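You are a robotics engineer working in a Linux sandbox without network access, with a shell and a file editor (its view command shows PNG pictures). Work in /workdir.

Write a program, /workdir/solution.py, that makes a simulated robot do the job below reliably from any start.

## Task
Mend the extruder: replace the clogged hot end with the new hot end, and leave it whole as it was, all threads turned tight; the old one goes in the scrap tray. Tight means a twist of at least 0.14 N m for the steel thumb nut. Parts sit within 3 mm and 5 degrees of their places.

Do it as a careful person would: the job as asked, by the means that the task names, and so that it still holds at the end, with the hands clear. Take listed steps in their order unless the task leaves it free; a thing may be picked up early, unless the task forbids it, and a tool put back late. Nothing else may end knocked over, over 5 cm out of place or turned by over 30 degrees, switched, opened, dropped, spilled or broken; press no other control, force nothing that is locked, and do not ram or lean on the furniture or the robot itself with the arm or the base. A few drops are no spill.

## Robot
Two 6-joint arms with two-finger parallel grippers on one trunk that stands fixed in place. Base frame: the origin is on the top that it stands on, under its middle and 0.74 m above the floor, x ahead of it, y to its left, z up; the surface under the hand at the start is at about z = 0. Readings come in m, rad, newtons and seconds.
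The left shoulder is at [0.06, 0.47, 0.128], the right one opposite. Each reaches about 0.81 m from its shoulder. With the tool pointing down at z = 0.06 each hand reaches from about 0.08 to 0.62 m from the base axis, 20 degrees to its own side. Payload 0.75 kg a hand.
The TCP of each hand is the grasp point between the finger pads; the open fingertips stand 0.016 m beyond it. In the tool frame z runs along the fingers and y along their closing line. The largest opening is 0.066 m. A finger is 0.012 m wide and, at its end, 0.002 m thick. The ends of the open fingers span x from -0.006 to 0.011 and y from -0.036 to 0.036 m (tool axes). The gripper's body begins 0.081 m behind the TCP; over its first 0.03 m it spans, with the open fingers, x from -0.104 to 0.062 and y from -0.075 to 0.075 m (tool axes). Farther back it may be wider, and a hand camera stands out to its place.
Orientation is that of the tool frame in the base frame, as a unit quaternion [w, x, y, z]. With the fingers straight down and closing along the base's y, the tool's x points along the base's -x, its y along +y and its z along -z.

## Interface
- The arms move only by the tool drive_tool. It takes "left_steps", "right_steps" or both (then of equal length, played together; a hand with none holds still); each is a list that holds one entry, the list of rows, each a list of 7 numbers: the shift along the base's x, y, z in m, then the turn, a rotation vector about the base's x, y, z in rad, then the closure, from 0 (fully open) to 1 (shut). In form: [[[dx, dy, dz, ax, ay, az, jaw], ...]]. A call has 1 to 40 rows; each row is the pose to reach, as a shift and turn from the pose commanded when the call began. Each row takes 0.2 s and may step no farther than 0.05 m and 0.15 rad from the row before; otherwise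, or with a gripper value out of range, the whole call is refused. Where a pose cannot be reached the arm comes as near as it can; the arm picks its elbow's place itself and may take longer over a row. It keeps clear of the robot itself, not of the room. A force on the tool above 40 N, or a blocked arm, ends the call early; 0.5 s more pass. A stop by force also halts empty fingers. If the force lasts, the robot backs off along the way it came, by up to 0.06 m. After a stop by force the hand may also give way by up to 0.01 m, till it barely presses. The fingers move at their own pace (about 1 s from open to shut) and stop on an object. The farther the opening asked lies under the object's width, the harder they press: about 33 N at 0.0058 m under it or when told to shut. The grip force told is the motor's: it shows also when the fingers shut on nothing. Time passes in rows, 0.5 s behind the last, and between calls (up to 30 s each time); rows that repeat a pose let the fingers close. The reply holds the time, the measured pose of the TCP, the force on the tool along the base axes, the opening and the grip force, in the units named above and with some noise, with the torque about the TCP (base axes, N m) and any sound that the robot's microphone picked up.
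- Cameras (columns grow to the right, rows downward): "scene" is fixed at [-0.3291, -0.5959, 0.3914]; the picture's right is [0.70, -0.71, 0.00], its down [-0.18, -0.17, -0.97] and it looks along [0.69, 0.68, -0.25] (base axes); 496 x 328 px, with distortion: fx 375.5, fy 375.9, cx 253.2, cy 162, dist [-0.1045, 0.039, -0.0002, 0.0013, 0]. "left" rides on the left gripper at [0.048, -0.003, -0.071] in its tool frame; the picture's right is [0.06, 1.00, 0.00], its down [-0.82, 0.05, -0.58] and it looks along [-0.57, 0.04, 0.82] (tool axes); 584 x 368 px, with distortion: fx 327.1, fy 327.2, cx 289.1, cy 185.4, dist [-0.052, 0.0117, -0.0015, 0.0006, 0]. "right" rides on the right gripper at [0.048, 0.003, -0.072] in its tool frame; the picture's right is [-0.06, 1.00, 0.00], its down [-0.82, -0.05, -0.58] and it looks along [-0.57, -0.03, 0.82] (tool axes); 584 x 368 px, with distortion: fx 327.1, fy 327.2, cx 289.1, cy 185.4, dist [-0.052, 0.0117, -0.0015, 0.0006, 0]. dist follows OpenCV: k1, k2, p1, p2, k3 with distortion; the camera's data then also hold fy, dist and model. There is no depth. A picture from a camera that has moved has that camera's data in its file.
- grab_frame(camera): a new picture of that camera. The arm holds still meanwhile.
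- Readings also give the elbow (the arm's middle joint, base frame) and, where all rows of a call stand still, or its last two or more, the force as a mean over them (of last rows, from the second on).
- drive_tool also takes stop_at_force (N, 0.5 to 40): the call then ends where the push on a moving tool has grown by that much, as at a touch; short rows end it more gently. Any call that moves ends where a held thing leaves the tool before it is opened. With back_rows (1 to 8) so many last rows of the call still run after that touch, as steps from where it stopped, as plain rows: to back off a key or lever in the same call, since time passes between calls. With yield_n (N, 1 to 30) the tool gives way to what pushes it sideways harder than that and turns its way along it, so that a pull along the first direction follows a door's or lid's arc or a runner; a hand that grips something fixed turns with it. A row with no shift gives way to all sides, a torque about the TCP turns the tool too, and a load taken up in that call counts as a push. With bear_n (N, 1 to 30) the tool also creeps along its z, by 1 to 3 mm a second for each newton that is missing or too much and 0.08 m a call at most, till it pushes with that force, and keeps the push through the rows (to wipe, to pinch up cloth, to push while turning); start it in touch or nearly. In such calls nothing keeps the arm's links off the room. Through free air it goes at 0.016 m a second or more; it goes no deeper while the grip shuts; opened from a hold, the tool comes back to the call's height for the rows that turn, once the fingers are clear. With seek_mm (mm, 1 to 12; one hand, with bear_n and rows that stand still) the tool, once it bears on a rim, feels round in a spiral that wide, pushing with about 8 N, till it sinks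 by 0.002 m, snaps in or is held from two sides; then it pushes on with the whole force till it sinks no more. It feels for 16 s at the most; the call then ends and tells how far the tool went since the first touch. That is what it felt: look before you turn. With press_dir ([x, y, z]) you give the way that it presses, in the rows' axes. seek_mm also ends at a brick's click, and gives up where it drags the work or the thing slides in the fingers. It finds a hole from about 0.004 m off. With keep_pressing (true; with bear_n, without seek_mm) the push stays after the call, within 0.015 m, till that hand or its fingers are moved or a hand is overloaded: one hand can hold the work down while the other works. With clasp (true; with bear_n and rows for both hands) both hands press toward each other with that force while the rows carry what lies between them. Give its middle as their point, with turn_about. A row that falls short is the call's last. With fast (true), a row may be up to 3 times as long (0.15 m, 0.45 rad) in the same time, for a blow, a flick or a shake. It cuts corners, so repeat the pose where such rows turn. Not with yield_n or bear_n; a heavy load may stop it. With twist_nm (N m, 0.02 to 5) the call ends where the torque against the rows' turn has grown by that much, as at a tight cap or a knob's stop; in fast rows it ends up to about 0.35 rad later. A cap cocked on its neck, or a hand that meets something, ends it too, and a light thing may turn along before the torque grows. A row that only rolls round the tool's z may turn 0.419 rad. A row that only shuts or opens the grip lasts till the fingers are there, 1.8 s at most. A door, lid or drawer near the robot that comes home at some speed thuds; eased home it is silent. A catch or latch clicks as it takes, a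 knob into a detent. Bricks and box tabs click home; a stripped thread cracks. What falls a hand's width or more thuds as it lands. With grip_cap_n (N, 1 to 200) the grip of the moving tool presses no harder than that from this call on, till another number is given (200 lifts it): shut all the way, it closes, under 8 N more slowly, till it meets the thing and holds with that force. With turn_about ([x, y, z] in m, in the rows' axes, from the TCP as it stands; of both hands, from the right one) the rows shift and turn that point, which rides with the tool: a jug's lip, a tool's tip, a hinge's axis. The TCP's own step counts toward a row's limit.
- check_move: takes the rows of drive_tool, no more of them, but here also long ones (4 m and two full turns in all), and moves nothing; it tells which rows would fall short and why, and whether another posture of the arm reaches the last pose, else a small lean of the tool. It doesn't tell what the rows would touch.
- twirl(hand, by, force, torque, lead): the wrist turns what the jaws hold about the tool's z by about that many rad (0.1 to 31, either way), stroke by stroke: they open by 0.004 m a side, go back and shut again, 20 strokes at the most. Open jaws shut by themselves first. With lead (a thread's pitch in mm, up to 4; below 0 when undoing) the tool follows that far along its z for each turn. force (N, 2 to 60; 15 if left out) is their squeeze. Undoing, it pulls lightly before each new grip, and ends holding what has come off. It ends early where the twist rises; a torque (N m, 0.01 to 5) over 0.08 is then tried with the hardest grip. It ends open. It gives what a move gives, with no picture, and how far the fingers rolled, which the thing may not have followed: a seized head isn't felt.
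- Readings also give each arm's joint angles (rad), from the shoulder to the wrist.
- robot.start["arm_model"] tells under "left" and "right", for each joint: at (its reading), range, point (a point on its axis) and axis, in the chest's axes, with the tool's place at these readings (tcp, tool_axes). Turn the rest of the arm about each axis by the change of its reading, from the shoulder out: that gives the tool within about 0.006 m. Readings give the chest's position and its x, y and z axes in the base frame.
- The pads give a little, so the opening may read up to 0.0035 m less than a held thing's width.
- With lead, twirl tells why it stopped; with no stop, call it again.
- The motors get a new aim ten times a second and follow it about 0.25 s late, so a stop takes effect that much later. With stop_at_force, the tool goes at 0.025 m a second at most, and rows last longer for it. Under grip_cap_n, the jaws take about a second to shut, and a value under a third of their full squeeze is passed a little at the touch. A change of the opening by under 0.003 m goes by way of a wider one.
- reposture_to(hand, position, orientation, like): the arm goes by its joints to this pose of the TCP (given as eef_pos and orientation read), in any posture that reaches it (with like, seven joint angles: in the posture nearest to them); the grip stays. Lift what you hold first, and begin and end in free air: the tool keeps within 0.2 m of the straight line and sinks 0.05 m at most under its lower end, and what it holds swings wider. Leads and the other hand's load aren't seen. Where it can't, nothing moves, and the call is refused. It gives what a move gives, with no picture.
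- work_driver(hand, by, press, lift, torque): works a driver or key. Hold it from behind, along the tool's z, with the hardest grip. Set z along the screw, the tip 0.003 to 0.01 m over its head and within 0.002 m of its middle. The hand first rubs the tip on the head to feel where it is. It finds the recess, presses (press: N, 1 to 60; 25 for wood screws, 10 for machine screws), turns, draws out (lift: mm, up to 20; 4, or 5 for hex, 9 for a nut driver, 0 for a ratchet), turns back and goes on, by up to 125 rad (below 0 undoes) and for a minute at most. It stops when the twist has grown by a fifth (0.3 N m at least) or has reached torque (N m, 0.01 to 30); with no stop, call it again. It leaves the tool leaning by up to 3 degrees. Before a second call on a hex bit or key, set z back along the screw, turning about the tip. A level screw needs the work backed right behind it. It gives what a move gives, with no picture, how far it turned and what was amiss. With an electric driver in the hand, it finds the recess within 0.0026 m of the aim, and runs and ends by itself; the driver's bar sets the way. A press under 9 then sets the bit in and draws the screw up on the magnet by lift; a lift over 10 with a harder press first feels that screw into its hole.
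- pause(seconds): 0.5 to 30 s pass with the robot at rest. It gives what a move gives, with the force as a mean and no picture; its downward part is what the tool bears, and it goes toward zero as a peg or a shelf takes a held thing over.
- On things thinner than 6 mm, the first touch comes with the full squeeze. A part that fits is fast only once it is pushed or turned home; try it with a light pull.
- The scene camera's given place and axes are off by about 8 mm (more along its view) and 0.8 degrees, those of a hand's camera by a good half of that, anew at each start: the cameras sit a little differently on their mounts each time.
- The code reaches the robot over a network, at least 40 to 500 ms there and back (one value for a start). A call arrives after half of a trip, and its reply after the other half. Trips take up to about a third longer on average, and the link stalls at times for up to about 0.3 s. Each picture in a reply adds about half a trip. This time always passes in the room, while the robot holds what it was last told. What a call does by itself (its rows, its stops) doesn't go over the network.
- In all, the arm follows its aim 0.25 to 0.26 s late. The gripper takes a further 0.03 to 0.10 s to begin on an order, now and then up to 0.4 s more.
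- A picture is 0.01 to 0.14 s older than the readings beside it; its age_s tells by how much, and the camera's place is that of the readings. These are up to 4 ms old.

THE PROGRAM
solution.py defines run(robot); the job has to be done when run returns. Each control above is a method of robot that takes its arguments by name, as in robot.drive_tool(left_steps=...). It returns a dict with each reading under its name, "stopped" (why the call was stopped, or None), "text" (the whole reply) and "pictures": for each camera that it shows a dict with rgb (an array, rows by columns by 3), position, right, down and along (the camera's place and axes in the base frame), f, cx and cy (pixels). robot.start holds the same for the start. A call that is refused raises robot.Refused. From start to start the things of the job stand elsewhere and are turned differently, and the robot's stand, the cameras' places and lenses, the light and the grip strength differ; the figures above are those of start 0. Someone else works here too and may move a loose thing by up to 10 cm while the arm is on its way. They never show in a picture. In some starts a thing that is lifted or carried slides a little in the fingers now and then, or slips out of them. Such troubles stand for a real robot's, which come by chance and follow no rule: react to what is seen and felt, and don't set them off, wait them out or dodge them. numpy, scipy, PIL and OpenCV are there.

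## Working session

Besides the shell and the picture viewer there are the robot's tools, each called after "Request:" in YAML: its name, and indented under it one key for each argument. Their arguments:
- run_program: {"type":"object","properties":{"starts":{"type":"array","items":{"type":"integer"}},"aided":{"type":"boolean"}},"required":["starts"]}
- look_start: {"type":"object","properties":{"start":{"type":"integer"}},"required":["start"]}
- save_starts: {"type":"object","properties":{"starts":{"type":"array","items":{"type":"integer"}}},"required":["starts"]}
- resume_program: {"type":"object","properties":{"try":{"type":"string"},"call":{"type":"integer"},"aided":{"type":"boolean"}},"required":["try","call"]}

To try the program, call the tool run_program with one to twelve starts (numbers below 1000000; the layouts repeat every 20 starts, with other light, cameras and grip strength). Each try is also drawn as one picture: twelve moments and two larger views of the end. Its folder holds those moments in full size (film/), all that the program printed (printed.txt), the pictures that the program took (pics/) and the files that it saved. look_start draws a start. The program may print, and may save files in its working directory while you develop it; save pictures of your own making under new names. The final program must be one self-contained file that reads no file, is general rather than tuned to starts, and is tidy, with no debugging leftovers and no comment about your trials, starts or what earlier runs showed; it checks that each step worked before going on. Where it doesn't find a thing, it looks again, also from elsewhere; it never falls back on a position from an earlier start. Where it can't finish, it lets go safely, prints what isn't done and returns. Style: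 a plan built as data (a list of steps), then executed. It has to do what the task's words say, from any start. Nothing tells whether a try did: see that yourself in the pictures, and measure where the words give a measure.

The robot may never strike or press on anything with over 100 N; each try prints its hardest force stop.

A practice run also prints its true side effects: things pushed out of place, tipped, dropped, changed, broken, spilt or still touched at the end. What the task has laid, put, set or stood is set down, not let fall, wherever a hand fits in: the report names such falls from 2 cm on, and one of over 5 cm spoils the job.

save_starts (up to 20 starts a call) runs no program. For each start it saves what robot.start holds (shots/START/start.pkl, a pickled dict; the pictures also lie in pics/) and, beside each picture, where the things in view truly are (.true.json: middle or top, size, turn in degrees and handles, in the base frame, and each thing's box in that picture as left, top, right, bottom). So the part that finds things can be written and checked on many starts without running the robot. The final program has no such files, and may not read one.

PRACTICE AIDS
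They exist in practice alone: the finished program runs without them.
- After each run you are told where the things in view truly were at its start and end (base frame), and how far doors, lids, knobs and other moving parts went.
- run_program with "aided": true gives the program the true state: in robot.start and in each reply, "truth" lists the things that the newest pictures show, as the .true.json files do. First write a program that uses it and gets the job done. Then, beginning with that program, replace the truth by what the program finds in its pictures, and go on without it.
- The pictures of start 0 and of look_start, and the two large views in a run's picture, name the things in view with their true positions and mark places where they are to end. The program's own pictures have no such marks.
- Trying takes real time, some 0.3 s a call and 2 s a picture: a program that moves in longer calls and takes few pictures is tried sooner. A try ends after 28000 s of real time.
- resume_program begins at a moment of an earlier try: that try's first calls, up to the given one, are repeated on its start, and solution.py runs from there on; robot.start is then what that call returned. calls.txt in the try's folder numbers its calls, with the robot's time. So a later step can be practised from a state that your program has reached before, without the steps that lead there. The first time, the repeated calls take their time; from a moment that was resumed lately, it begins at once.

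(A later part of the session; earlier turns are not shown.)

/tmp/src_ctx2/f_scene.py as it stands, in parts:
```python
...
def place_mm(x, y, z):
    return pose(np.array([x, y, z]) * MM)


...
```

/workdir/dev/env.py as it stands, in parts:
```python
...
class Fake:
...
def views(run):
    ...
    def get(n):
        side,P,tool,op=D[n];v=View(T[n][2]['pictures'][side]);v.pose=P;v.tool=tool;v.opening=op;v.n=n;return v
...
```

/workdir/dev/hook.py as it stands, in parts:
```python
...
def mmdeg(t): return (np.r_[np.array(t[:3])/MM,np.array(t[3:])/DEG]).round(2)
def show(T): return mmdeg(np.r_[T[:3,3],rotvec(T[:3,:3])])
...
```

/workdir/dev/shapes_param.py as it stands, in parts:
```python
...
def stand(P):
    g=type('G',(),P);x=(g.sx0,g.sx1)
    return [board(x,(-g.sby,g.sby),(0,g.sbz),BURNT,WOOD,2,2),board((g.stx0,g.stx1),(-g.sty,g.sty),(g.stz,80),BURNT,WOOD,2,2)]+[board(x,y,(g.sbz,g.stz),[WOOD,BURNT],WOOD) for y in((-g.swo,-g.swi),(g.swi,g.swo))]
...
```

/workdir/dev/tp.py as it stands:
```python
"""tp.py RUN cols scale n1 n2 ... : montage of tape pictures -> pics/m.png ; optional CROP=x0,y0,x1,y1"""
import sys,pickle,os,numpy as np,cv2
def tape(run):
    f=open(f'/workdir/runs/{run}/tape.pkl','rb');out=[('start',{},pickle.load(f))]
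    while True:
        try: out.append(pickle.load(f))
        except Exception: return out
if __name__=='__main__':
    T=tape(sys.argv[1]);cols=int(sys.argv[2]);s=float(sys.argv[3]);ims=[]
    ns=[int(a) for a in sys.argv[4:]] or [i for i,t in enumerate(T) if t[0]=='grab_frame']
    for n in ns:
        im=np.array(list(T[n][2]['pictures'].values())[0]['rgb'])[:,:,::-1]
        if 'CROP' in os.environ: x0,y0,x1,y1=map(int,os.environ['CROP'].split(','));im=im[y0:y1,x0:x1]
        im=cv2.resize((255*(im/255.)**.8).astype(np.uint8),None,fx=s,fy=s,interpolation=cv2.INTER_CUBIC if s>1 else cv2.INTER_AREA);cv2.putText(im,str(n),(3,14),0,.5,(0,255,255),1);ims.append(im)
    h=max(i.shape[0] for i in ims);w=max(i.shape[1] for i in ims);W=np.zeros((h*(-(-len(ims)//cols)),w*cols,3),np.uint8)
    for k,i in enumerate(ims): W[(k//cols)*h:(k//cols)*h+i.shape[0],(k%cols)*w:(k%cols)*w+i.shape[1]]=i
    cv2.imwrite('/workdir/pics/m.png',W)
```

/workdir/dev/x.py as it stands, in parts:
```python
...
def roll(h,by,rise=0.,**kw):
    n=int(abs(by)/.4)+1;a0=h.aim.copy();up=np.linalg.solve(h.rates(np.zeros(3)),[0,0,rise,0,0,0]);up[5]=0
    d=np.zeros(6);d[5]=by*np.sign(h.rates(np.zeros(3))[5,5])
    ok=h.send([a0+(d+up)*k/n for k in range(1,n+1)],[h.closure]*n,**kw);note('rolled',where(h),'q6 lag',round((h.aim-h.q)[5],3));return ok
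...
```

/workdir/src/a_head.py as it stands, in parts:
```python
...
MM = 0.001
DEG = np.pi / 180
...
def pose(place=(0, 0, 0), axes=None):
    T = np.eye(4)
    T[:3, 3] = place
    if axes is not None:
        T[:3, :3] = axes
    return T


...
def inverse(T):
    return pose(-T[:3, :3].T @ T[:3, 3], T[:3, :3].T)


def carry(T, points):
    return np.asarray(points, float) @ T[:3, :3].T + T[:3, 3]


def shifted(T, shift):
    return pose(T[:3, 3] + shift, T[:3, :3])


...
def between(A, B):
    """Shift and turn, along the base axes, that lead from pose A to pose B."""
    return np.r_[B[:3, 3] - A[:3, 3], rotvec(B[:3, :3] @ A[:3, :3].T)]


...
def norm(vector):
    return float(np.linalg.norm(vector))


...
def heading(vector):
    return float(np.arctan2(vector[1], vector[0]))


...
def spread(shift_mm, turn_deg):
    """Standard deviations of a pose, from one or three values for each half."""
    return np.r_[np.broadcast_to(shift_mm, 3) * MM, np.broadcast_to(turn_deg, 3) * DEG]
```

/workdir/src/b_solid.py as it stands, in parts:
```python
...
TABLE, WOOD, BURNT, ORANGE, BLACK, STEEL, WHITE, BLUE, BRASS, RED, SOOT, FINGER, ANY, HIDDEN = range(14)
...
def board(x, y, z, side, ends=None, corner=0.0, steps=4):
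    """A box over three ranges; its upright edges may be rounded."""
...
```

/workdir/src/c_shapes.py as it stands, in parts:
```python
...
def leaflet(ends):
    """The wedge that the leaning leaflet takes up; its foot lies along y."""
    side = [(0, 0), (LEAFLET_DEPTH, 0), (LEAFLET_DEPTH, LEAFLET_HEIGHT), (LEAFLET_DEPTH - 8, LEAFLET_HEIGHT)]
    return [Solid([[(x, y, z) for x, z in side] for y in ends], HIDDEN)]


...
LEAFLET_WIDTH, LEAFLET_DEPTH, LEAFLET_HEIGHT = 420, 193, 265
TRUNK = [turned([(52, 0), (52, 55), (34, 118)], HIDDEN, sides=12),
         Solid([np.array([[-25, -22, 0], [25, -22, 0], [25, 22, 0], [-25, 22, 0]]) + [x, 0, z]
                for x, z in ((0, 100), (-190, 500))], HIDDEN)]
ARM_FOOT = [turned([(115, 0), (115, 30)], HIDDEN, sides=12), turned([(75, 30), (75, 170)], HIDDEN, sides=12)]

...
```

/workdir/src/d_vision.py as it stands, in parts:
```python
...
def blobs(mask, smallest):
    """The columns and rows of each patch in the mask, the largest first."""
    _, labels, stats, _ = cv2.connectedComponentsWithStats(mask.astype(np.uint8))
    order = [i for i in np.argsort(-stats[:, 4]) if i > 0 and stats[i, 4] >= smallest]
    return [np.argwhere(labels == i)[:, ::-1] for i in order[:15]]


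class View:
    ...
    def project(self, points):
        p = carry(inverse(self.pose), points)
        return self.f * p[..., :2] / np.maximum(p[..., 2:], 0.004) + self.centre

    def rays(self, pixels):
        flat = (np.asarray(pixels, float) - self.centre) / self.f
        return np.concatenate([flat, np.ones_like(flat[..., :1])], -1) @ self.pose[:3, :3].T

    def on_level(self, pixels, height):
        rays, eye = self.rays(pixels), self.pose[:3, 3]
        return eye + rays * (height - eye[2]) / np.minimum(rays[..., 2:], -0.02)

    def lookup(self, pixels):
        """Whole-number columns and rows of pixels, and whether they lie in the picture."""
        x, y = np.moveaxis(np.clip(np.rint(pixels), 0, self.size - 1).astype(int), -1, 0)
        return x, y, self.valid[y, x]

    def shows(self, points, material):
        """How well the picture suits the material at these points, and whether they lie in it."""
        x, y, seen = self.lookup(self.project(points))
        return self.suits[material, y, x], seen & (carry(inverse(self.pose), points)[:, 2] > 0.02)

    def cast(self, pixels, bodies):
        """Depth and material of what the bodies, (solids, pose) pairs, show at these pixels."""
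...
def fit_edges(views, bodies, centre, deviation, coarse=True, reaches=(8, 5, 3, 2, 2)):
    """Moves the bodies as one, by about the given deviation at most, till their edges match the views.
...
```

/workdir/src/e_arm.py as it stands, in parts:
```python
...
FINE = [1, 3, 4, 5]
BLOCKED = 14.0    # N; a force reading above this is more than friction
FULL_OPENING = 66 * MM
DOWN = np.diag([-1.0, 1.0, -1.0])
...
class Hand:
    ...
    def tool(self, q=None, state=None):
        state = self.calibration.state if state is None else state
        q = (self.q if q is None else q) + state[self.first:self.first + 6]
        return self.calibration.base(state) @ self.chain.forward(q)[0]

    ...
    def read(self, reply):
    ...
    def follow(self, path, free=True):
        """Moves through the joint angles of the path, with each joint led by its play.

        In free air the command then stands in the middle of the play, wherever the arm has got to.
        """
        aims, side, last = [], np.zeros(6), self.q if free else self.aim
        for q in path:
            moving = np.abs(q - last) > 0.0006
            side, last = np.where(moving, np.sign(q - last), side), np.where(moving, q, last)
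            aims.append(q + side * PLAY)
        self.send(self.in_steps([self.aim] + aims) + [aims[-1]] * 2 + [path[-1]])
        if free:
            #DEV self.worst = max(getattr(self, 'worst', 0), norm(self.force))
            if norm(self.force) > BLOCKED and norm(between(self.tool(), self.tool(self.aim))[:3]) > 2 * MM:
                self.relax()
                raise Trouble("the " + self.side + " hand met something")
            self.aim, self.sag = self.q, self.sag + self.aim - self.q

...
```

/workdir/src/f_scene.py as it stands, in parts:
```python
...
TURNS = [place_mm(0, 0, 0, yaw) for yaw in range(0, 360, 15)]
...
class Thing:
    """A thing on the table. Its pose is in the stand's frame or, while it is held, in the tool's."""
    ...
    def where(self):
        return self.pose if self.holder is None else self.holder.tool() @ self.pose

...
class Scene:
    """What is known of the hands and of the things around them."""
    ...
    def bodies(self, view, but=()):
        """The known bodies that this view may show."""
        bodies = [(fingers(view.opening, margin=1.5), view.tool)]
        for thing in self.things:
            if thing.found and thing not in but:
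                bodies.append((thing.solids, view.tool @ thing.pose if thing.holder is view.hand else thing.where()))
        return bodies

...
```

Request:
run_program:
  starts: [0,1,2,3,5,7,8,9,16,17,18,19]

```text
start 0: the program ran to its end; ended at 212 s after 67 calls; force stops 0; side effects: none; picture: runs/013_start0/film.png
truly, at the start (base frame, m): new hot end middle [0.186, -0.222, 0.011], turned 174.0 degrees; clamp plate middle [0.298, -0.09, 0.086], turned -90.0 degrees; motor unit middle [0.3, -0.09, 0.117], turned -90.0 degrees; steel thumb nut middle [0.302, -0.038, 0.104], turned -90.0 degrees; steel thumb nut middle [0.302, -0.142, 0.104], turned -90.0 degrees; clogged hot end middle [0.29, -0.09, 0.06], turned -90.0 degrees; scrap tray middle [0.255, 0.145, 0.018], turned -72.0 degrees; extruder leaflet middle [0.529, 0.034, 0.133], turned -88.0 degrees
truly, at the end (base frame, m): new hot end middle [0.186, -0.222, 0.011], turned 174.0 degrees; clamp plate middle [0.298, -0.09, 0.086], turned -90.0 degrees; motor unit middle [0.3, -0.09, 0.117], turned -90.0 degrees; steel thumb nut middle [0.302, -0.038, 0.104], turned -90.0 degrees; steel thumb nut middle [0.302, -0.142, 0.104], turned -90.0 degrees; clogged hot end middle [0.29, -0.09, 0.06], turned -90.0 degrees; scrap tray middle [0.255, 0.145, 0.018], turned -72.0 degrees

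start 1: the program ran to its end; ended at 230 s after 81 calls; force stops 0; side effects: none; picture: runs/013_start1/film.png
truly, at the start (base frame, m): new hot end middle [0.295, -0.062, 0.011], turned 35.0 degrees; clamp plate middle [0.198, 0.01, 0.086], turned -90.0 degrees; motor unit middle [0.2, 0.01, 0.117], turned -90.0 degrees; steel thumb nut middle [0.202, 0.062, 0.104], turned -90.0 degrees; steel thumb nut middle [0.202, -0.042, 0.104], turned -90.0 degrees; clogged hot end middle [0.19, 0.01, 0.06], turned -90.0 degrees; extruder leaflet middle [0.49, -0.042, 0.133], turned -98.0 degrees; scrap tray middle [0.221, 0.286, 0.018], turned -116.0 degrees
truly, at the end (base frame, m): new hot end middle [0.295, -0.062, 0.011], turned 35.0 degrees; clamp plate middle [0.198, 0.01, 0.086], turned -90.0 degrees; motor unit middle [0.2, 0.01, 0.117], turned -90.0 degrees; steel thumb nut middle [0.202, 0.062, 0.104], turned -90.0 degrees; steel thumb nut middle [0.202, -0.042, 0.104], turned -90.0 degrees; clogged hot end middle [0.19, 0.01, 0.06], turned -90.0 degrees; scrap tray middle [0.221, 0.286, 0.018], turned -116.0 degrees; yellow filament spool middle [0.5, -0.49, 0.03], turned -65.0 degrees

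start 2: the program ran to its end; ended at 230 s after 81 calls; force stops 0; side effects: none; picture: runs/013_start2/film.png
truly, at the start (base frame, m): new hot end middle [0.145, -0.151, 0.011], turned -96.0 degrees; clamp plate middle [0.148, -0.04, 0.086], turned -90.0 degrees; motor unit middle [0.15, -0.04, 0.117], turned -90.0 degrees; steel thumb nut middle [0.152, 0.012, 0.104], turned -90.0 degrees; steel thumb nut middle [0.152, -0.092, 0.104], turned -90.0 degrees; scrap top [0.157, 0.249, 0.004], turned -90.0 degrees; extruder leaflet middle [0.433, -0.097, 0.133], turned -86.0 degrees; scrap tray middle [0.157, 0.249, 0.018], turned -90.0 degrees
truly, at the end (base frame, m): new hot end middle [0.145, -0.151, 0.011], turned -96.0 degrees; clamp plate middle [0.148, -0.04, 0.086], turned -90.0 degrees; motor unit middle [0.15, -0.04, 0.117], turned -90.0 degrees; steel thumb nut middle [0.152, 0.012, 0.104], turned -90.0 degrees; steel thumb nut middle [0.152, -0.092, 0.104], turned -90.0 degrees; scrap top [0.157, 0.249, 0.004], turned -90.0 degrees; scrap tray middle [0.157, 0.249, 0.018], turned -90.0 degrees; yellow filament spool middle [0.45, -0.54, 0.03], turned -65.0 degrees; extruder leaflet middle [0.433, -0.097, 0.133], turned -86.0 degrees

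start 3: the program crashed; ended at 159 s after 54 calls; force stops 0; side effects: none; picture: runs/013_start3/film.png
truly, at the start (base frame, m): new hot end middle [0.104, -0.216, 0.011], turned 137.0 degrees; clamp plate middle [0.148, -0.09, 0.086], turned -90.0 degrees; motor unit middle [0.15, -0.09, 0.117], turned -90.0 degrees; steel thumb nut middle [0.152, -0.038, 0.104], turned -90.0 degrees; steel thumb nut middle [0.152, -0.142, 0.104], turned -90.0 degrees; scrap top [0.275, 0.15, 0.004], turned -89.0 degrees; extruder leaflet middle [0.34, -0.22, 0.133], turned -90.0 degrees; yellow filament spool middle [0.45, -0.59, 0.03], turned -65.0 degrees; purple wire reel middle [0.48, 0.75, 0.015], turned 10.0 degrees; scrap tray middle [0.275, 0.15, 0.018], turned -89.0 degrees
truly, at the end (base frame, m): new hot end middle [0.104, -0.216, 0.011], turned 137.0 degrees; clamp plate middle [0.148, -0.09, 0.086], turned -90.0 degrees; motor unit middle [0.15, -0.09, 0.117], turned -90.0 degrees; steel thumb nut middle [0.152, -0.038, 0.104], turned -90.0 degrees; steel thumb nut middle [0.152, -0.142, 0.104], turned -90.0 degrees; scrap top [0.275, 0.15, 0.004], turned -89.0 degrees; extruder leaflet middle [0.34, -0.22, 0.133], turned -90.0 degrees; scrap tray middle [0.275, 0.15, 0.018], turned -89.0 degrees; yellow filament spool middle [0.45, -0.59, 0.03], turned -65.0 degrees
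Traceback (most recent call last):
  File "solution.py", line 1006, in run
    if lift_to(h,dn(x,s*y,z,s*yaw,p)):
       ~~~~~~~^^^^^^^^^^^^^^^^^^^^^^^
  File "solution.py", line 992, in lift_to
    h.follow([h.q+(q-h.q)*k for k in np.linspace(0,1,2+int(np.abs(q-h.q).max()/.15))[1:]]);return True
    ~~~~~~~~^^^^^^^^^^^^^^^^^^^^^^^^^^^^^^^^^^^^^^^^^^^^^^^^^^^^^^^^^^^^^^^^^^^^^^^^^^^^^^
  File "solution.py", line 690, in follow
    raise Trouble("the " + self.side + " hand met something")
<run_path>.Trouble: the left hand met something

start 5: the program ran to its end; ended at 243 s after 81 calls; force stops 0; side effects: none; picture: runs/013_start5/film.png
truly, at the start (base frame, m): new hot end middle [0.258, 0.034, 0.011], turned -88.0 degrees; clamp plate middle [0.148, 0.06, 0.086], turned -90.0 degrees; motor unit middle [0.15, 0.06, 0.117], turned -90.0 degrees; steel thumb nut middle [0.152, 0.008, 0.104], turned -90.0 degrees; scrap top [0.078, 0.26, 0.004], turned -55.0 degrees; extruder leaflet middle [0.425, 0.163, 0.133], turned -88.0 degrees; yellow filament spool middle [0.45, -0.44, 0.03], turned -65.0 degrees; scrap tray middle [0.078, 0.26, 0.018], turned -55.0 degrees
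truly, at the end (base frame, m): new hot end middle [0.258, 0.034, 0.011], turned -88.0 degrees; clamp plate middle [0.148, 0.06, 0.086], turned -90.0 degrees; motor unit middle [0.15, 0.06, 0.117], turned -90.0 degrees; steel thumb nut middle [0.152, 0.112, 0.104], turned -90.0 degrees; steel thumb nut middle [0.152, 0.008, 0.104], turned -90.0 degrees; scrap top [0.078, 0.26, 0.004], turned -55.0 degrees; scrap tray middle [0.078, 0.26, 0.018], turned -55.0 degrees; extruder leaflet middle [0.425, 0.163, 0.133], turned -88.0 degrees; yellow filament spool middle [0.45, -0.44, 0.03], turned -65.0 degrees

start 7: the program ran to its end; ended at 212 s after 73 calls; force stops 0; side effects: none; picture: runs/013_start7/film.png
truly, at the start (base frame, m): new hot end middle [0.194, -0.366, 0.014], turned -88.0 degrees; clamp plate middle [0.198, -0.09, 0.086], turned -90.0 degrees; motor unit middle [0.2, -0.09, 0.117], turned -90.0 degrees; steel thumb nut middle [0.202, -0.038, 0.104], turned -90.0 degrees; steel thumb nut middle [0.202, -0.142, 0.104], turned -90.0 degrees; scrap top [0.133, 0.088, 0.004], turned -81.0 degrees; extruder leaflet middle [0.41, -0.179, 0.133], turned -91.0 degrees; yellow filament spool middle [0.5, -0.59, 0.03], turned -65.0 degrees; purple wire reel middle [0.53, 0.75, 0.015], turned 10.0 degrees
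truly, at the end (base frame, m): new hot end middle [0.194, -0.366, 0.014], turned -88.0 degrees; clamp plate middle [0.198, -0.09, 0.086], turned -90.0 degrees; motor unit middle [0.2, -0.09, 0.117], turned -90.0 degrees; steel thumb nut middle [0.202, -0.038, 0.104], turned -90.0 degrees; steel thumb nut middle [0.202, -0.142, 0.104], turned -90.0 degrees; scrap top [0.133, 0.088, 0.004], turned -81.0 degrees; extruder leaflet middle [0.41, -0.179, 0.133], turned -91.0 degrees; scrap tray middle [0.133, 0.088, 0.018], turned -81.0 degrees

start 8: the program ran to its end; ended at 216 s after 75 calls; force stops 0; side effects: none; picture: runs/013_start8/film.png
truly, at the start (base frame, m): new hot end middle [-0.001, -0.178, 0.011], turned 91.0 degrees; clamp plate middle [0.148, -0.09, 0.086], turned -90.0 degrees; motor unit middle [0.15, -0.09, 0.117], turned -90.0 degrees; steel thumb nut middle [0.152, -0.038, 0.104], turned -90.0 degrees; steel thumb nut middle [0.152, -0.142, 0.104], turned -90.0 degrees; clogged hot end middle [0.14, -0.09, 0.06], turned -90.0 degrees; scrap top [0.18, 0.131, 0.004], turned -69.0 degrees; extruder leaflet middle [0.421, -0.201, 0.133], turned -94.0 degrees; yellow filament spool middle [0.45, -0.59, 0.03], turned -65.0 degrees; purple wire reel middle [0.48, 0.75, 0.015], turned 10.0 degrees
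truly, at the end (base frame, m): new hot end middle [-0.001, -0.178, 0.011], turned 91.0 degrees; clamp plate middle [0.148, -0.09, 0.086], turned -90.0 degrees; motor unit middle [0.15, -0.09, 0.117], turned -90.0 degrees; steel thumb nut middle [0.152, -0.038, 0.104], turned -90.0 degrees; steel thumb nut middle [0.152, -0.142, 0.104], turned -90.0 degrees; clogged hot end middle [0.14, -0.09, 0.06], turned -90.0 degrees; scrap top [0.18, 0.131, 0.004], turned -69.0 degrees; extruder leaflet middle [0.421, -0.201, 0.133], turned -94.0 degrees; scrap tray middle [0.18, 0.131, 0.018], turned -69.0 degrees; yellow filament spool middle [0.45, -0.59, 0.03], turned -65.0 degrees

start 9: the program ran to its end; ended at 218 s after 71 calls; force stops 0; side effects: none; picture: runs/013_start9/film.png
truly, at the start (base frame, m): new hot end middle [0.32, -0.363, 0.011], turned 3.0 degrees; clamp plate middle [0.248, -0.09, 0.086], turned -90.0 degrees; motor unit middle [0.25, -0.09, 0.117], turned -90.0 degrees; steel thumb nut middle [0.252, -0.038, 0.104], turned -90.0 degrees; steel thumb nut middle [0.252, -0.142, 0.104], turned -90.0 degrees; scrap top [0.176, 0.153, 0.004], turned -106.0 degrees; extruder leaflet middle [0.489, -0.059, 0.133], turned -84.0 degrees; purple wire reel middle [0.58, 0.75, 0.015], turned 10.0 degrees
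truly, at the end (base frame, m): new hot end middle [0.32, -0.363, 0.011], turned 3.0 degrees; clamp plate middle [0.248, -0.09, 0.086], turned -90.0 degrees; motor unit middle [0.25, -0.09, 0.117], turned -90.0 degrees; steel thumb nut middle [0.252, -0.038, 0.104], turned -90.0 degrees; steel thumb nut middle [0.252, -0.142, 0.104], turned -90.0 degrees; scrap top [0.176, 0.153, 0.004], turned -106.0 degrees; scrap tray middle [0.176, 0.153, 0.018], turned -106.0 degrees

start 16: the program ran to its end; ended at 191 s after 67 calls; force stops 0; side effects: none; picture: runs/013_start16/film.png
truly, at the start (base frame, m): new hot end middle [0.178, -0.029, 0.011], turned 43.0 degrees; clamp plate middle [0.298, -0.09, 0.086], turned -90.0 degrees; motor unit middle [0.3, -0.09, 0.117], turned -90.0 degrees; steel thumb nut middle [0.302, -0.038, 0.104], turned -90.0 degrees; steel thumb nut middle [0.302, -0.142, 0.104], turned -90.0 degrees; clogged hot end middle [0.29, -0.09, 0.06], turned -90.0 degrees; scrap top [0.43, 0.168, 0.004], turned -101.0 degrees; extruder leaflet middle [0.488, -0.217, 0.133], turned -102.0 degrees; scrap tray middle [0.43, 0.168, 0.018], turned -101.0 degrees
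truly, at the end (base frame, m): new hot end middle [0.178, -0.029, 0.011], turned 43.0 degrees; clamp plate middle [0.298, -0.09, 0.086], turned -90.0 degrees; motor unit middle [0.3, -0.09, 0.117], turned -90.0 degrees; steel thumb nut middle [0.302, -0.038, 0.104], turned -90.0 degrees; steel thumb nut middle [0.302, -0.142, 0.104], turned -90.0 degrees; clogged hot end middle [0.29, -0.09, 0.06], turned -90.0 degrees; scrap top [0.43, 0.168, 0.004], turned -101.0 degrees; extruder leaflet middle [0.488, -0.217, 0.133], turned -102.0 degrees; scrap tray middle [0.43, 0.168, 0.018], turned -101.0 degrees

start 17: the program ran to its end; ended at 249 s after 81 calls; force stops 0; side effects: none; picture: runs/013_start17/film.png
truly, at the start (base frame, m): new hot end middle [0.234, -0.056, 0.011], turned -17.0 degrees; clamp plate middle [0.148, -0.04, 0.086], turned -90.0 degrees; motor unit middle [0.15, -0.04, 0.117], turned -90.0 degrees; steel thumb nut middle [0.152, 0.012, 0.104], turned -90.0 degrees; steel thumb nut middle [0.152, -0.092, 0.104], turned -90.0 degrees; clogged hot end middle [0.14, -0.04, 0.06], turned -90.0 degrees; scrap top [0.185, 0.178, 0.004], turned -98.0 degrees; extruder leaflet middle [0.398, -0.028, 0.133], turned -89.0 degrees; scrap tray middle [0.185, 0.178, 0.018], turned -98.0 degrees
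truly, at the end (base frame, m): new hot end middle [0.234, -0.056, 0.011], turned -17.0 degrees; clamp plate middle [0.148, -0.04, 0.086], turned -90.0 degrees; motor unit middle [0.15, -0.04, 0.117], turned -90.0 degrees; steel thumb nut middle [0.152, 0.012, 0.104], turned -90.0 degrees; steel thumb nut middle [0.152, -0.092, 0.104], turned -90.0 degrees; clogged hot end middle [0.14, -0.04, 0.06], turned -90.0 degrees; scrap top [0.185, 0.178, 0.004], turned -98.0 degrees; scrap tray middle [0.185, 0.178, 0.018], turned -98.0 degrees; yellow filament spool middle [0.45, -0.54, 0.03], turned -65.0 degrees; extruder leaflet middle [0.398, -0.028, 0.133], turned -89.0 degrees

start 18: the program crashed; ended at 9 s after 3 calls; force stops 0; side effects: none; picture: runs/013_start18/film.png
truly, at the start (base frame, m): new hot end middle [0.215, -0.166, 0.011], turned -28.0 degrees; clamp plate middle [0.248, 0.06, 0.086], turned -90.0 degrees; motor unit middle [0.25, 0.06, 0.117], turned -90.0 degrees; steel thumb nut middle [0.252, 0.112, 0.104], turned -90.0 degrees; steel thumb nut middle [0.252, 0.008, 0.104], turned -90.0 degrees; scrap top [0.307, 0.351, 0.004], turned -71.0 degrees; scrap tray middle [0.307, 0.351, 0.018], turned -71.0 degrees; extruder leaflet middle [0.55, 0.03, 0.133], turned -92.0 degrees; yellow filament spool middle [0.55, -0.44, 0.03], turned -65.0 degrees
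truly, at the end (base frame, m): new hot end middle [0.215, -0.166, 0.011], turned -28.0 degrees; clamp plate middle [0.248, 0.06, 0.086], turned -90.0 degrees; motor unit middle [0.25, 0.06, 0.117], turned -90.0 degrees; steel thumb nut middle [0.252, 0.112, 0.104], turned -90.0 degrees; steel thumb nut middle [0.252, 0.008, 0.104], turned -90.0 degrees; scrap top [0.307, 0.351, 0.004], turned -71.0 degrees; scrap tray middle [0.307, 0.351, 0.018], turned -71.0 degrees
Traceback (most recent call last):
  File "solution.py", line 1003, in run
    I=inverse(T);sc.calibration.state[24:]=[I[0,3],I[1,3],heading(I[:3,0])];G=sc.calibration.base();h.place(v);T=G@T
  File "solution.py", line 49, in inverse
    return pose(-T[:3, :3].T @ T[:3, 3], T[:3, :3].T)
                 ~^^^^^^^^
TypeError: 'NoneType' object is not subscriptable

start 19: the program ran to its end; ended at 205 s after 69 calls; force stops 0; side effects: none; picture: runs/013_start19/film.png
truly, at the start (base frame, m): new hot end middle [0.4, -0.137, 0.011], turned 103.0 degrees; clamp plate middle [0.298, -0.09, 0.086], turned -90.0 degrees; motor unit middle [0.3, -0.09, 0.117], turned -90.0 degrees; steel thumb nut middle [0.302, -0.038, 0.104], turned -90.0 degrees; steel thumb nut middle [0.302, -0.142, 0.104], turned -90.0 degrees; clogged hot end middle [0.29, -0.09, 0.06], turned -90.0 degrees; scrap top [0.412, 0.184, 0.004], turned -100.0 degrees; scrap tray middle [0.412, 0.184, 0.018], turned -100.0 degrees; extruder leaflet middle [0.59, -0.133, 0.133], turned -92.0 degrees
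truly, at the end (base frame, m): new hot end middle [0.4, -0.137, 0.011], turned 103.0 degrees; clamp plate middle [0.298, -0.09, 0.086], turned -90.0 degrees; motor unit middle [0.3, -0.09, 0.117], turned -90.0 degrees; steel thumb nut middle [0.302, -0.038, 0.104], turned -90.0 degrees; steel thumb nut middle [0.302, -0.142, 0.104], turned -90.0 degrees; clogged hot end middle [0.29, -0.09, 0.06], turned -90.0 degrees; scrap top [0.412, 0.184, 0.004], turned -100.0 degrees; scrap tray middle [0.412, 0.184, 0.018], turned -100.0 degrees
```

```bash
cd /workdir && tail -7 runs/013_start3/log.txt | cut -c1-200; grep -h worst runs/013_*/log.txt | tr '\n' ' '; echo; cat runs/013_start18/log.txt | cut -c1-200; grep -h "^stand" runs/013_*/log.txt | awk '{print $(NF-1), $NF}' | sort -n | head -8 | tr '\n' ';'; grep -h "^fingers" runs/013_*/log.txt | awk '{print $(NF-1), $NF}' | sort -n | head -5 | tr '\n' ';'; grep -h unreach runs/013_*/log.txt | wc -l; python dev/tp.py 013_start17 5 0.45 17 19 21 23 25 27 29 31 33 35 37 39 $(grep pic runs/013_start17/log.txt | awk '{print substr($1,2)}' | tail -9) 2>/dev/null || python dev/tp.py 013_start17 5 0.45 $(grep pic runs/013_start17/log.txt | awk '{print substr($1,2)}' | sed -n '9,17p;26,34p')
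```

```text
stand left [ 1.92 -0.6   1.31 -0.31 -0.57  0.23] sd [0.07 0.19 0.24 0.19 0.13 0.11] 0.79 377
 #51 154s drive l 35  F [0.1, 7.9, -3.9] Tz 0.01 w 0.0659 0.2  
 #52 pic left
fingers left [ 0.13 -0.2  -0.01 -0.22 -0.07 -0.  ] 0.95 350
stand left [-2.33  0.57 -0.29 -0.16 -0.14 -0.01] sd [0.1  0.11 0.27 0.17 0.08 0.1 ] 0.87 372
 #53 158s drive l 13  F [2.3, -13.7, 2.6] Tz -0.04 w 0.0659 0.1  
 #54 159s drive l 1  F [1.9, -9.4, -0.1] Tz -0.03 w 0.0659 0.1  
worst 8.02869852466762 worst 6.903622237637283 worst 10.131140113531153 worst 8.046117075956575 worst 7.010706098532443 worst 8.210359310042405 worst 6.987846592477542 worst 11.769027147559818 worst 9.86154146165801 worst 11.048076755707303 worst 7.483982896827063 worst 11.6940155635265 worst 7.692853826766761 worst 13.122880781291887 worst 4.315089802078283 worst 7.844106067615353 worst 6.390618123468183 worst 6.239390995922599 worst 11.718788333270636 worst 6.23698645180507 worst 12.84523257866513 
 #1 3s drive l 13  F [0.1, -0.5, 1.3] Tz 0.01 w 0.066 0.0  
 #2 9s drive r 23  F [-1.0, 2.1, -0.4] Tz -0.02 w 0.066 0.0  
 #3 pic right
fingers right [-3.08 -4.28 -6.22  0.08  0.22  0.06] 0.81 254
0.0 0;0.0 0;0.0 0;0.0 0;0.0 0;0.0 0;0.0 0;0.54 263;0.76 259;0.78 264;0.8 263;0.81 253;0.81 254;40
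```

View /workdir/pics/m.png

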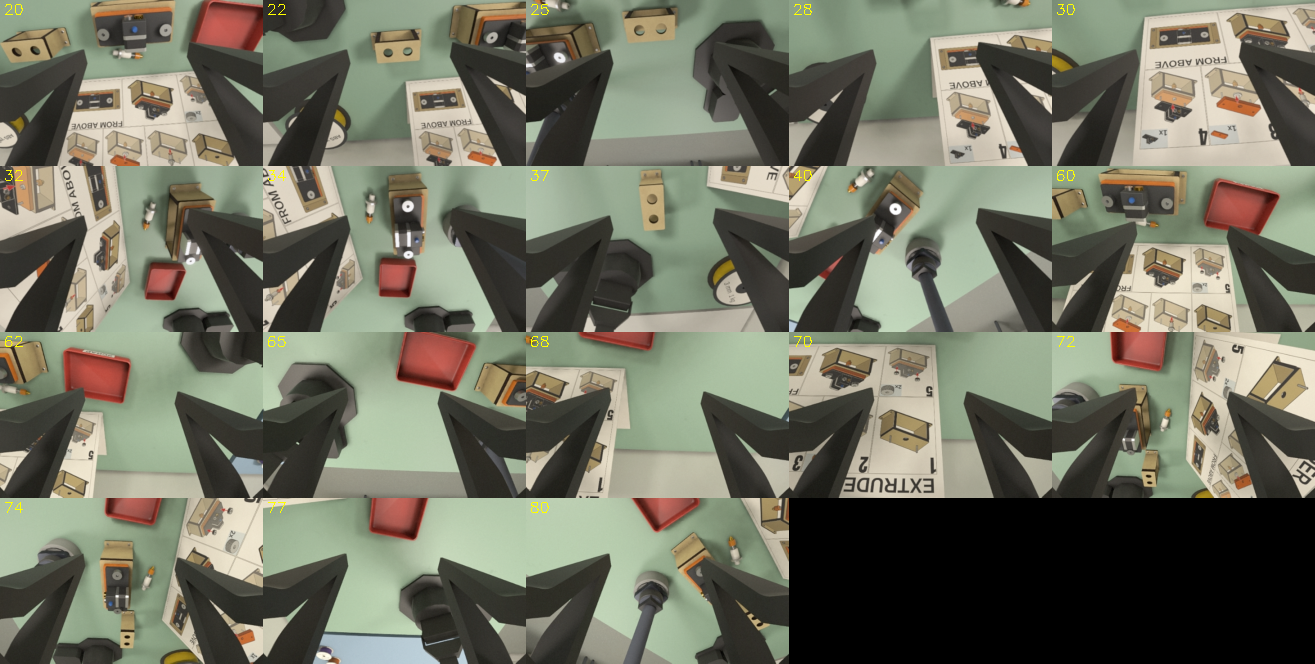

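```bash
cd /workdir && cat runs/013_*/log.txt | grep ' drive ' | sed 's/.*F \[//; s/\].*//' | tr -d ',' | awk '{z=$3; if(z>m)m=z; if(z<n)n=z; s+=z*z} END{print "Fz max",m,"min",n,"rms",sqrt(s/NR)}'; grep -B3 -h "^stand.* 0.0 0$" runs/013_start{0,1,2,5}/log.txt | cut -c1-150 | head -12; grep -c "^stand.* 0.0 0$" runs/013_*/log.txt | tr '\n' ' '; grep -h "out of reach" runs/013_*/log.txt | cut -c1-300 | head -3; grep -h " drive " runs/013_*/log.txt | awk 'length($0)>80' | cut -c1-400 | head -3; python - <<'E'
import sys;sys.path.insert(0,'dev')
from tp import tape
import cv2,numpy as np
ims=[np.array(tape('013_start18')[3][2]['pictures']['right']['rgb'])[:,:,::-1]]
import glob,re
for f in sorted(glob.glob('runs/013_*/log.txt')):
    L=open(f).read().split('\n')
    for i,l in enumerate(L):
        if l.startswith('stand') and l.endswith(' 0.0 0') and len(ims)<3:
            n=int(L[i-2].split()[0][1:]);ims.append(np.array(list(tape(f.split('/')[1])[n][2]['pictures'].values())[0]['rgb'])[:,:,::-1]);print(f,n)
cv2.imwrite('pics/m.png',cv2.resize(np.hstack(ims),None,fx=.6,fy=.6,interpolation=cv2.INTER_AREA))
E
```

```text
Fz max 5.7 min -6.2 rms 2.37821
unreachable left [-50.  30. 250.   0. 180.   0.]
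 #42 pic left
fingers left [-2.69 -1.06  3.55 -0.18  0.16  0.22] 0.98 365
stand left [0. 0. 0. 0. 0. 0.] sd [56.93 36.91 43.23  5.25  5.5   5.84] 0.0 0
runs/013_start0/log.txt:1 runs/013_start1/log.txt:0 runs/013_start16/log.txt:1 runs/013_start17/log.txt:0 runs/013_start18/log.txt:0 runs/013_start19/log.txt:1 runs/013_start2/log.txt:0 runs/013_start3/log.txt:1 runs/013_start5/log.txt:0 runs/013_start7/log.txt:1 runs/013_start8/log.txt:1 runs/013_start9/log.txt:1 runs/013_start0/log.txt 42
runs/013_start16/log.txt 42
```

View /workdir/pics/m.png

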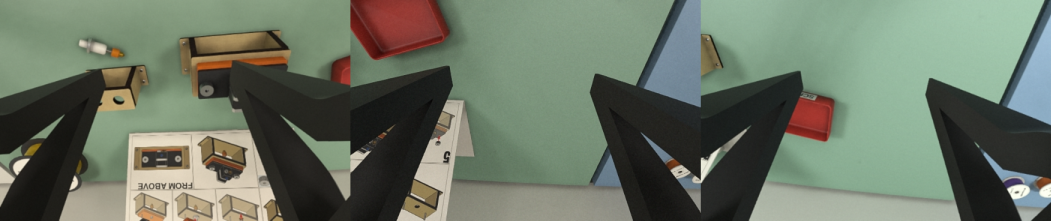

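```bash
cd /workdir
python - <<'E'
def sub(f,a,b,n=1):
    s=open(f).read();assert a in s,(f,a);open(f,'w').write(s.replace(a,b,n))
sub('src/e_arm.py','''BLOCKED = 14.0    # N; a force reading above this is more than friction
''','''FRICTION = np.array([24.0, 24.0, 11.0])                    # force readings beyond these, in N, mean a contact
''')
sub('src/e_arm.py','''            #DEV self.worst = max(getattr(self, 'worst', 0), norm(self.force))
            if norm(self.force) > BLOCKED and norm(between(self.tool(), self.tool(self.aim))[:3]) > 2 * MM:''','''            if norm(self.force / FRICTION) > 1 and norm(between(self.tool(), self.tool(self.aim))[:3]) > 2 * MM:''')
sub('src/c_shapes.py','ARM_FOOT =','TABLE_TOP = [board((-900, 900), (-900, 900), (-20, 0), TABLE)]\nARM_FOOT =')
sub('src/f_scene.py','''LYING =''','''CELL = 5 * MM                                  # the table is mapped in cells, 0.6 m to each side of the stand
CELLS = np.moveaxis(np.mgrid[-120:121, -120:121, 0:1][..., 0], 0, -1) * CELL
LYING =''')
E
cat >> src/f_scene.py <<'E'

    # Finding things

    def add_robot(self):
        base = self.calibration.base()
        self.things.append(Thing("trunk", TRUNK, base))
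        for hand in self.hands:
            self.things.append(Thing("foot of an arm", ARM_FOOT, base @ pose(hand.chain.points[0] * [1, 1, 0])))

    def map_table(self, views):
        """Notes how far the bare table reaches round each cell, and finds the leaflet where the bare table ends."""
        bare, paper = np.zeros((2,) + CELLS.shape[:2], bool)
        for view in views:
            for mask, material in ((bare, TABLE), (paper, WHITE)):
                suits, seen = view.shows(CELLS, material)
                mask |= seen & (suits > 0.6)
        bare = cv2.morphologyEx(bare.astype(np.uint8), cv2.MORPH_OPEN, np.ones((2, 2), np.uint8))
        self.room = cv2.distanceTransform(bare, cv2.DIST_L2, 5) * CELL
        ahead = carry(inverse(self.calibration.base()), CELLS)[..., 0]
        rim = CELLS[paper & (bare == 0) & np.roll(bare > 0, 2, 0) & (CELLS[..., 0] > 0.04) & (ahead < 0.6)]
        best = 0
        for yaw in np.arange(-35, 35.1, 1.0):
            T = place_mm(0, 0, 0, yaw)
            depth, along, _ = carry(inverse(T), rim).T
            for front in np.arange(0.04, 0.5, 3 * MM):
                near = np.abs(depth - front - CELL) < CELL
                if near.sum() > best:
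                    best, foot, middle = near.sum(), T @ pose([front, 0, 0]), np.median(along[near])
        if best < 40:
            return False
        along = middle / MM + np.arange(-LEAFLET_WIDTH, LEAFLET_WIDTH, 5.0)
        free = along[self.room_at(carry(foot, np.c_[0 * along + 20, along, 0 * along] * MM)) > 0]
        ends = [max(free[free < middle / MM], default=along[0]), min(free[free > middle / MM], default=along[-1])]
        self.things.append(Thing("leaflet", leaflet(ends), foot))
        #DEV note('leaflet', best, show(inverse(self.calibration.base()) @ foot @ place_mm(LEAFLET_DEPTH / 2, np.mean(ends), 0)), np.diff(ends))
        return True

    def room_at(self, points):
        index = np.clip(np.rint(points[:, :2] / CELL).astype(int) + len(CELLS) // 2, 0, len(CELLS) - 1)
        return self.room[index[:, 0], index[:, 1]]

    def strangers(self, view, but):
        """The patches of this view that the known things don't explain, each with the height of what is under it."""
        y, x = np.mgrid[0:view.size[1]:2, 0:view.size[0]:2]
        pixels = np.c_[x.ravel(), y.ravel()]
        depth, material = view.cast(pixels, self.bodies(view, but) + [(TABLE_TOP, np.eye(4))])
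        heights = (view.pose[2, 3] + view.rays(pixels)[:, 2] * np.minimum(depth, 2.0)).reshape(x.shape)
        odd = (view.suits[material.reshape(x.shape), y, x] < 0.25) & view.valid[y, x]
        odd = cv2.morphologyEx(odd.astype(np.uint8), cv2.MORPH_OPEN, np.ones((3, 3), np.uint8))
        odd = cv2.morphologyEx(odd, cv2.MORPH_CLOSE, np.ones((3, 3), np.uint8))
        return [(patch * 2, np.median(heights[patch[:, 1], patch[:, 0]])) for patch in blobs(odd, 25)]

    def likeness(self, view, thing, T, others):
        """How well the colours in the view suit the thing at this pose, and how much of it is in sight."""
        pixels = view.project(carry(T, thing.points[::1 + len(thing.points) // 250]))
        depth, material = view.cast(pixels, [(thing.solids, T)])
        x, y, seen = view.lookup(pixels)
        hit = np.isfinite(depth) & (material != HIDDEN)
        seen = seen & hit & (view.cast(pixels, others)[0] > depth - 3 * MM)
        suits = np.where(material == ANY, 1 - view.suits[TABLE, y, x], view.suits[material, y, x])
        return (suits[seen].mean(), seen.sum() / hit.sum()) if seen.sum() > 10 else (0.0, 0.0)

    def match(self, view, thing, T, deviation, axes=np.eye(3)):
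        """The thing's pose, if the view shows it near T. The deviation is along the given axes."""
        frame, local = pose(axes=axes.T), copy(view)
        local.pose = frame @ view.pose
        others = self.bodies(view, [thing])
        fit = fit_edges([(local, [(solids, frame @ B) for solids, B in others])], [(thing.solids, frame @ T)],
                        carry(frame @ T, thing.middle), deviation)
        T = inverse(frame) @ fit.motion @ frame @ T
        alike = self.likeness(view, thing, T, others)[0]
        #DEV note('match', thing.name, getattr(view, 'n', ''), mmdeg(fit.twist), 'sd', mmdeg(np.sqrt(np.diag(fit.covariance))), 'share %.2f' % fit.share, fit.count, 'alike %.2f' % alike)
        return T if fit.share > 0.45 and fit.count >= 20 and alike > 0.6 else None

    def search(self, views, thing):
        """Looks for the thing anywhere in these views; tells whether it was found."""
        guesses, size = [], np.sqrt(np.prod(np.sort(thing.box[1] - thing.box[0])[1:]))
        materials = np.unique(np.hstack([solid.material for solid in thing.solids]))
        for view in views:
            others = self.bodies(view, [thing])
            for pixels, level in self.strangers(view, [thing]):
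                middle = pixels.mean(0)
                away = norm(view.on_level(middle, level + thing.middle[2]) - view.pose[:3, 3])
                colours = view.suits[materials[materials < ANY]][:, pixels[:, 1], pixels[:, 0]].max(0).mean()
                if away > 0.6 or colours < 0.3 or not 0.45 < 2 * np.sqrt(len(pixels)) * away / view.f / size < 1.6:
                    continue
                tried = []
                for T in (turn @ rest for rest in thing.rests for turn in TURNS):
                    centre = carry(T, thing.middle)
                    T = shifted(T, view.on_level(middle, level + centre[2]) - centre)
                    alike, shown = self.likeness(view, thing, T, others)
                    tried.append((alike * np.sqrt(shown) - 0.4 * away, view, T))
                guesses += sorted(tried, key=lambda guess: -guess[0])[:2]
        for score, view, T in sorted(guesses, key=lambda guess: -guess[0])[:8]:
            #DEV note('guess', thing.name, view.n, round(score, 2), show(T))
            T = self.match(view, thing, T, spread([size * 80 + 3, size * 80 + 3, 3], [3, 3, 9])) if score > 0.25 else None
            if T is not None:
                thing.pose, thing.found = T, True
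                return True
        return False
E
cat >> dev/env.py <<'E'
def scene_of(run):
    T=tape(run);sc=Scene(Fake(T[0][2]));sc.calibration.state=pickle.load(open(f'/workdir/runs/{run}/state.pkl','rb'));get,ns=views(run);V=[]
    for n in ns:
        v=get(n);v.hand=sc.hands[list(T[n][2]['pictures'])[0]=='left'];V.append(v)
    return sc,V
E
cat > dev/b1.py <<'E'
exec(open('dev/env.py').read())
import sys
verbose=len(sys.argv)==2
_n=note
def note(*a):
    if verbose or a[0]=='leaflet': _n(*a)
for s in sys.argv[1:]:
    sc,V=scene_of(f'013_start{s}');t=time.time();sc.add_robot();sc.map_table(V);B=inverse(sc.calibration.base());out=[]
    for th in(sc.rack,sc.tray,sc.parts['new hot end']):
        ok=sc.search(V,th)
        out.append((th.name,(carry(B,th.centre())/MM).round(),round(heading((B@th.pose)[:3,2 if 'hot' in th.name else 0])/DEG+(90 if 'hot' in th.name else 0))) if ok else (th.name,None))
    print(s,out,'%.0fs'%(time.time()-t))
    pickle.dump((sc.calibration.state,sc.room,[(t.name,t.pose,t.solids if t.name=='leaflet' else None) and (t.name,t.pose,t.box) for t in sc.things]),open(f'/tmp/scene{s}.pkl','wb'))
    cv2.imwrite(f'/tmp/room{s}.png',np.clip(sc.room*5000,0,255).astype(np.uint8)[::-1,::-1])
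E
OMP_NUM_THREADS=1 python dev/b1.py 17
```

```text
Traceback (most recent call last):
  File "/workdir/dev/b1.py", line 8, in <module>
    sc,V=scene_of(f'013_start{s}');t=time.time();sc.add_robot();sc.map_table(V);B=inverse(sc.calibration.base());out=[]
                                                                ~~~~~~~~~~~~^^^
  File "sol", line 970, in map_table
  File "sol", line 326, in shows
ValueError: operands could not be broadcast together with shapes (241,241) (241,3) 
```

```bash
cd /workdir && sed -i 's/seen & (carry(inverse(self.pose), points)\[:, 2\] > 0.02)/seen \& (carry(inverse(self.pose), points)[..., 2] > 0.02)/' src/d_vision.py && OMP_NUM_THREADS=1 python dev/b1.py 17; (OMP_NUM_THREADS=1 python dev/b1.py 0 1 2 5 7 > /tmp/o1 2>&1 & OMP_NUM_THREADS=1 python dev/b1.py 8 9 16 19 > /tmp/o2 2>&1; wait); cat /tmp/o1 /tmp/o2
```

```text
leaflet 138 [413.87  -5.89   0.     0.     0.     1.07] [390.]
guess rack 25 0.79 [  30.46 -219.64   -0.      0.      0.    180.  ]
match rack 25 [0.41 0.53 0.09 0.14 0.21 0.01] sd [0.3  0.17 0.9  0.28 0.38 0.32] share 0.71 161 alike 0.92
guess tray 7 0.69 [ 32.82 213.87   0.    -0.    -0.   -90.  ]
match tray 7 [ 2.5   5.55 -1.17 -0.37 -0.07 -8.29] sd [0.54 1.32 1.23 0.43 0.64 0.37] share 0.71 82 alike 0.92
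guess new hot end 53 0.71 [ 81.5  -35.32  13.96  53.39 -69.58  60.88]
match new hot end 53 [-0.67 -2.35 -0.17  0.35 -0.09 -1.02] sd [0.91 1.59 2.16 1.92 2.91 1.38] share 0.79 50 alike 0.88
17 [('rack', array([ 189., -254.,   40.]), -180), ('tray', array([193., 184.,  16.]), -98), ('new hot end', array([244., -53.,  11.]), -16)] 33s
leaflet 152 [543.01 -48.6    0.     0.     0.     1.69] [250.]
0 [('rack', array([ 332., -311.,   40.]), 0), ('tray', array([258., 146.,  17.]), 107), ('new hot end', array([ 188., -222.,   11.]), 175)] 27s
leaflet 130 [507.06 -50.88   0.     0.     0.    -9.49] [385.]
1 [('rack', array([ 235., -214.,   41.]), 178), ('tray', array([238., 286.,  17.]), -118), ('new hot end', array([303., -67.,  11.]), 33)] 36s
leaflet 133 [ 445.81 -109.84    0.      0.      0.      3.08] [370.]
2 [('rack', array([ 185., -259.,   40.]), -180), ('tray', array([159., 250.,  17.]), -90), ('new hot end', array([ 149., -150.,   11.]), 87)] 32s
leaflet 162 [444.07 170.16   0.     0.     0.     1.65] [430.]
5 [('rack', array([ 187., -160.,   40.]), 0), ('tray', array([ 85., 262.,  15.]), 124), ('new hot end', array([267.,  35.,  11.]), -89)] 34s
leaflet 149 [ 417.63 -182.81    0.      0.      0.     -0.48] [430.]
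7 [('rack', array([ 229., -315.,   40.]), 180), ('tray', array([135.,  89.,  16.]), -81), ('new hot end', None)] 28s
leaflet 123 [684.08 304.9    0.     0.     0.     0.79] [735.]
8 [('rack', array([ 182., -309.,   40.]), 1), ('tray', array([175., 132.,  16.]), -68), ('new hot end', array([  -2., -181.,   11.]), 90)] 31s
leaflet 148 [507.35 -91.19   0.     0.     0.     5.25] [365.]
9 [('rack', array([ 283., -311.,   40.]), 179), ('tray', array([184., 154.,  17.]), -107), ('new hot end', None)] 30s
leaflet 139 [ 501.98 -198.48    0.      0.      0.    -13.26] [375.]
16 [('rack', array([ 329., -314.,   40.]), 179), ('tray', array([437., 162.,  18.]), -102), ('new hot end', array([182., -29.,  11.]), 41)] 28s
leaflet 133 [ 598.7  -125.59    0.      0.      0.     -3.79] [405.]
19 [('rack', array([ 327., -311.,   41.]), -1), ('tray', array([411., 184.,  16.]), 80), ('new hot end', array([ 398., -138.,   11.]), 103)] 27s
```

```bash
cd /workdir && OMP_NUM_THREADS=1 python dev/b1.py 7 | grep -i "hot" | cut -c1-200 | head -8; OMP_NUM_THREADS=1 python dev/b1.py 9 | grep -i hot | cut -c1-200| head -8; python - <<'E'
import cv2,numpy as np,sys
sys.path.insert(0,'dev')
from tp import tape
A=np.hstack([cv2.resize(cv2.imread(f'/tmp/room{s}.png'),(300,300)) for s in (0,8,9,2)])
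def pics(s,idx):
    T=[t for t in tape(f'013_start{s}') if t[0]=='grab_frame' and t[1]['camera']=='right'][-9:]
    return np.hstack([cv2.resize(np.array(T[i][2]['pictures']['right']['rgb'])[:,:,::-1],(300,189),interpolation=cv2.INTER_AREA) for i in idx])
cv2.imwrite('pics/m.png',np.vstack([A,pics(7,[1,2,3,7]),pics(9,[1,2,3,7])]))
E
```

```text
guess new hot end 30 0.48 [ 125.57 -140.45   13.96  -83.7   -48.33  -95.45]
match new hot end 30 [ 0.95  1.79 -0.05 -0.09  0.05  0.04] sd [4.85 3.48 2.99 2.94 2.98 6.67] share 0.14 4 alike 0.66
guess new hot end 9 0.47 [129.42  -6.27  13.96  93.22 -38.61 106.29]
match new hot end 9 [ 1.26 -1.21 -0.02  0.02  0.02  0.08] sd [4.61 4.87 3.   3.   3.   8.95] share 0.03 1 alike 0.65
guess new hot end 32 0.47 [ 266.23  255.28   13.96  -93.22  -38.61 -106.29]
match new hot end 32 [-0.2   0.96  0.19  0.02 -0.03  0.32] sd [3.68 4.06 2.77 2.99 2.99 8.44] share 0.14 3 alike 0.70
guess new hot end 37 0.47 [ 119.73 -172.84   13.96   73.85  -56.67   84.21]
match new hot end 37 [ 0.97  0.91 -0.01 -0.05 -0.01  0.34] sd [4.11 1.45 2.95 2.94 3.   7.71] share 0.24 8 alike 0.67
guess new hot end 11 0.64 [127.8  198.53  13.96  32.27 -77.91  36.8 ]
match new hot end 11 [-2.35  2.88 -0.03 -0.01 -0.06 -2.71] sd [3.99 3.53 2.63 2.96 2.95 6.68] share 0.12 5 alike 0.81
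guess new hot end 11 0.62 [131.96 195.34  13.96  42.89 -74.29  48.91]
match new hot end 11 [-0.98  0.93 -0.06  0.08 -0.13 -2.68] sd [3.63 3.15 2.59 2.89 2.95 5.68] share 0.21 9 alike 0.82
guess new hot end 70 0.59 [-415.02  350.23   13.96   83.7   -48.33   95.45]
match new hot end 70 [-1.01 -0.26  0.18 -0.06 -0.03 -0.69] sd [4.49 3.49 2.81 2.96 2.99 8.27] share 0.07 2 alike 0.95
guess new hot end 40 0.58 [-411.21 -175.87   13.96  -93.22  -38.61 -106.29]
match new hot end 40 [-1.19  0.83  0.18 -0.03  0.02  0.6 ] sd [3.8  3.34 2.78 2.93 2.91 7.2 ] share 0.08 3 alike 0.86
```

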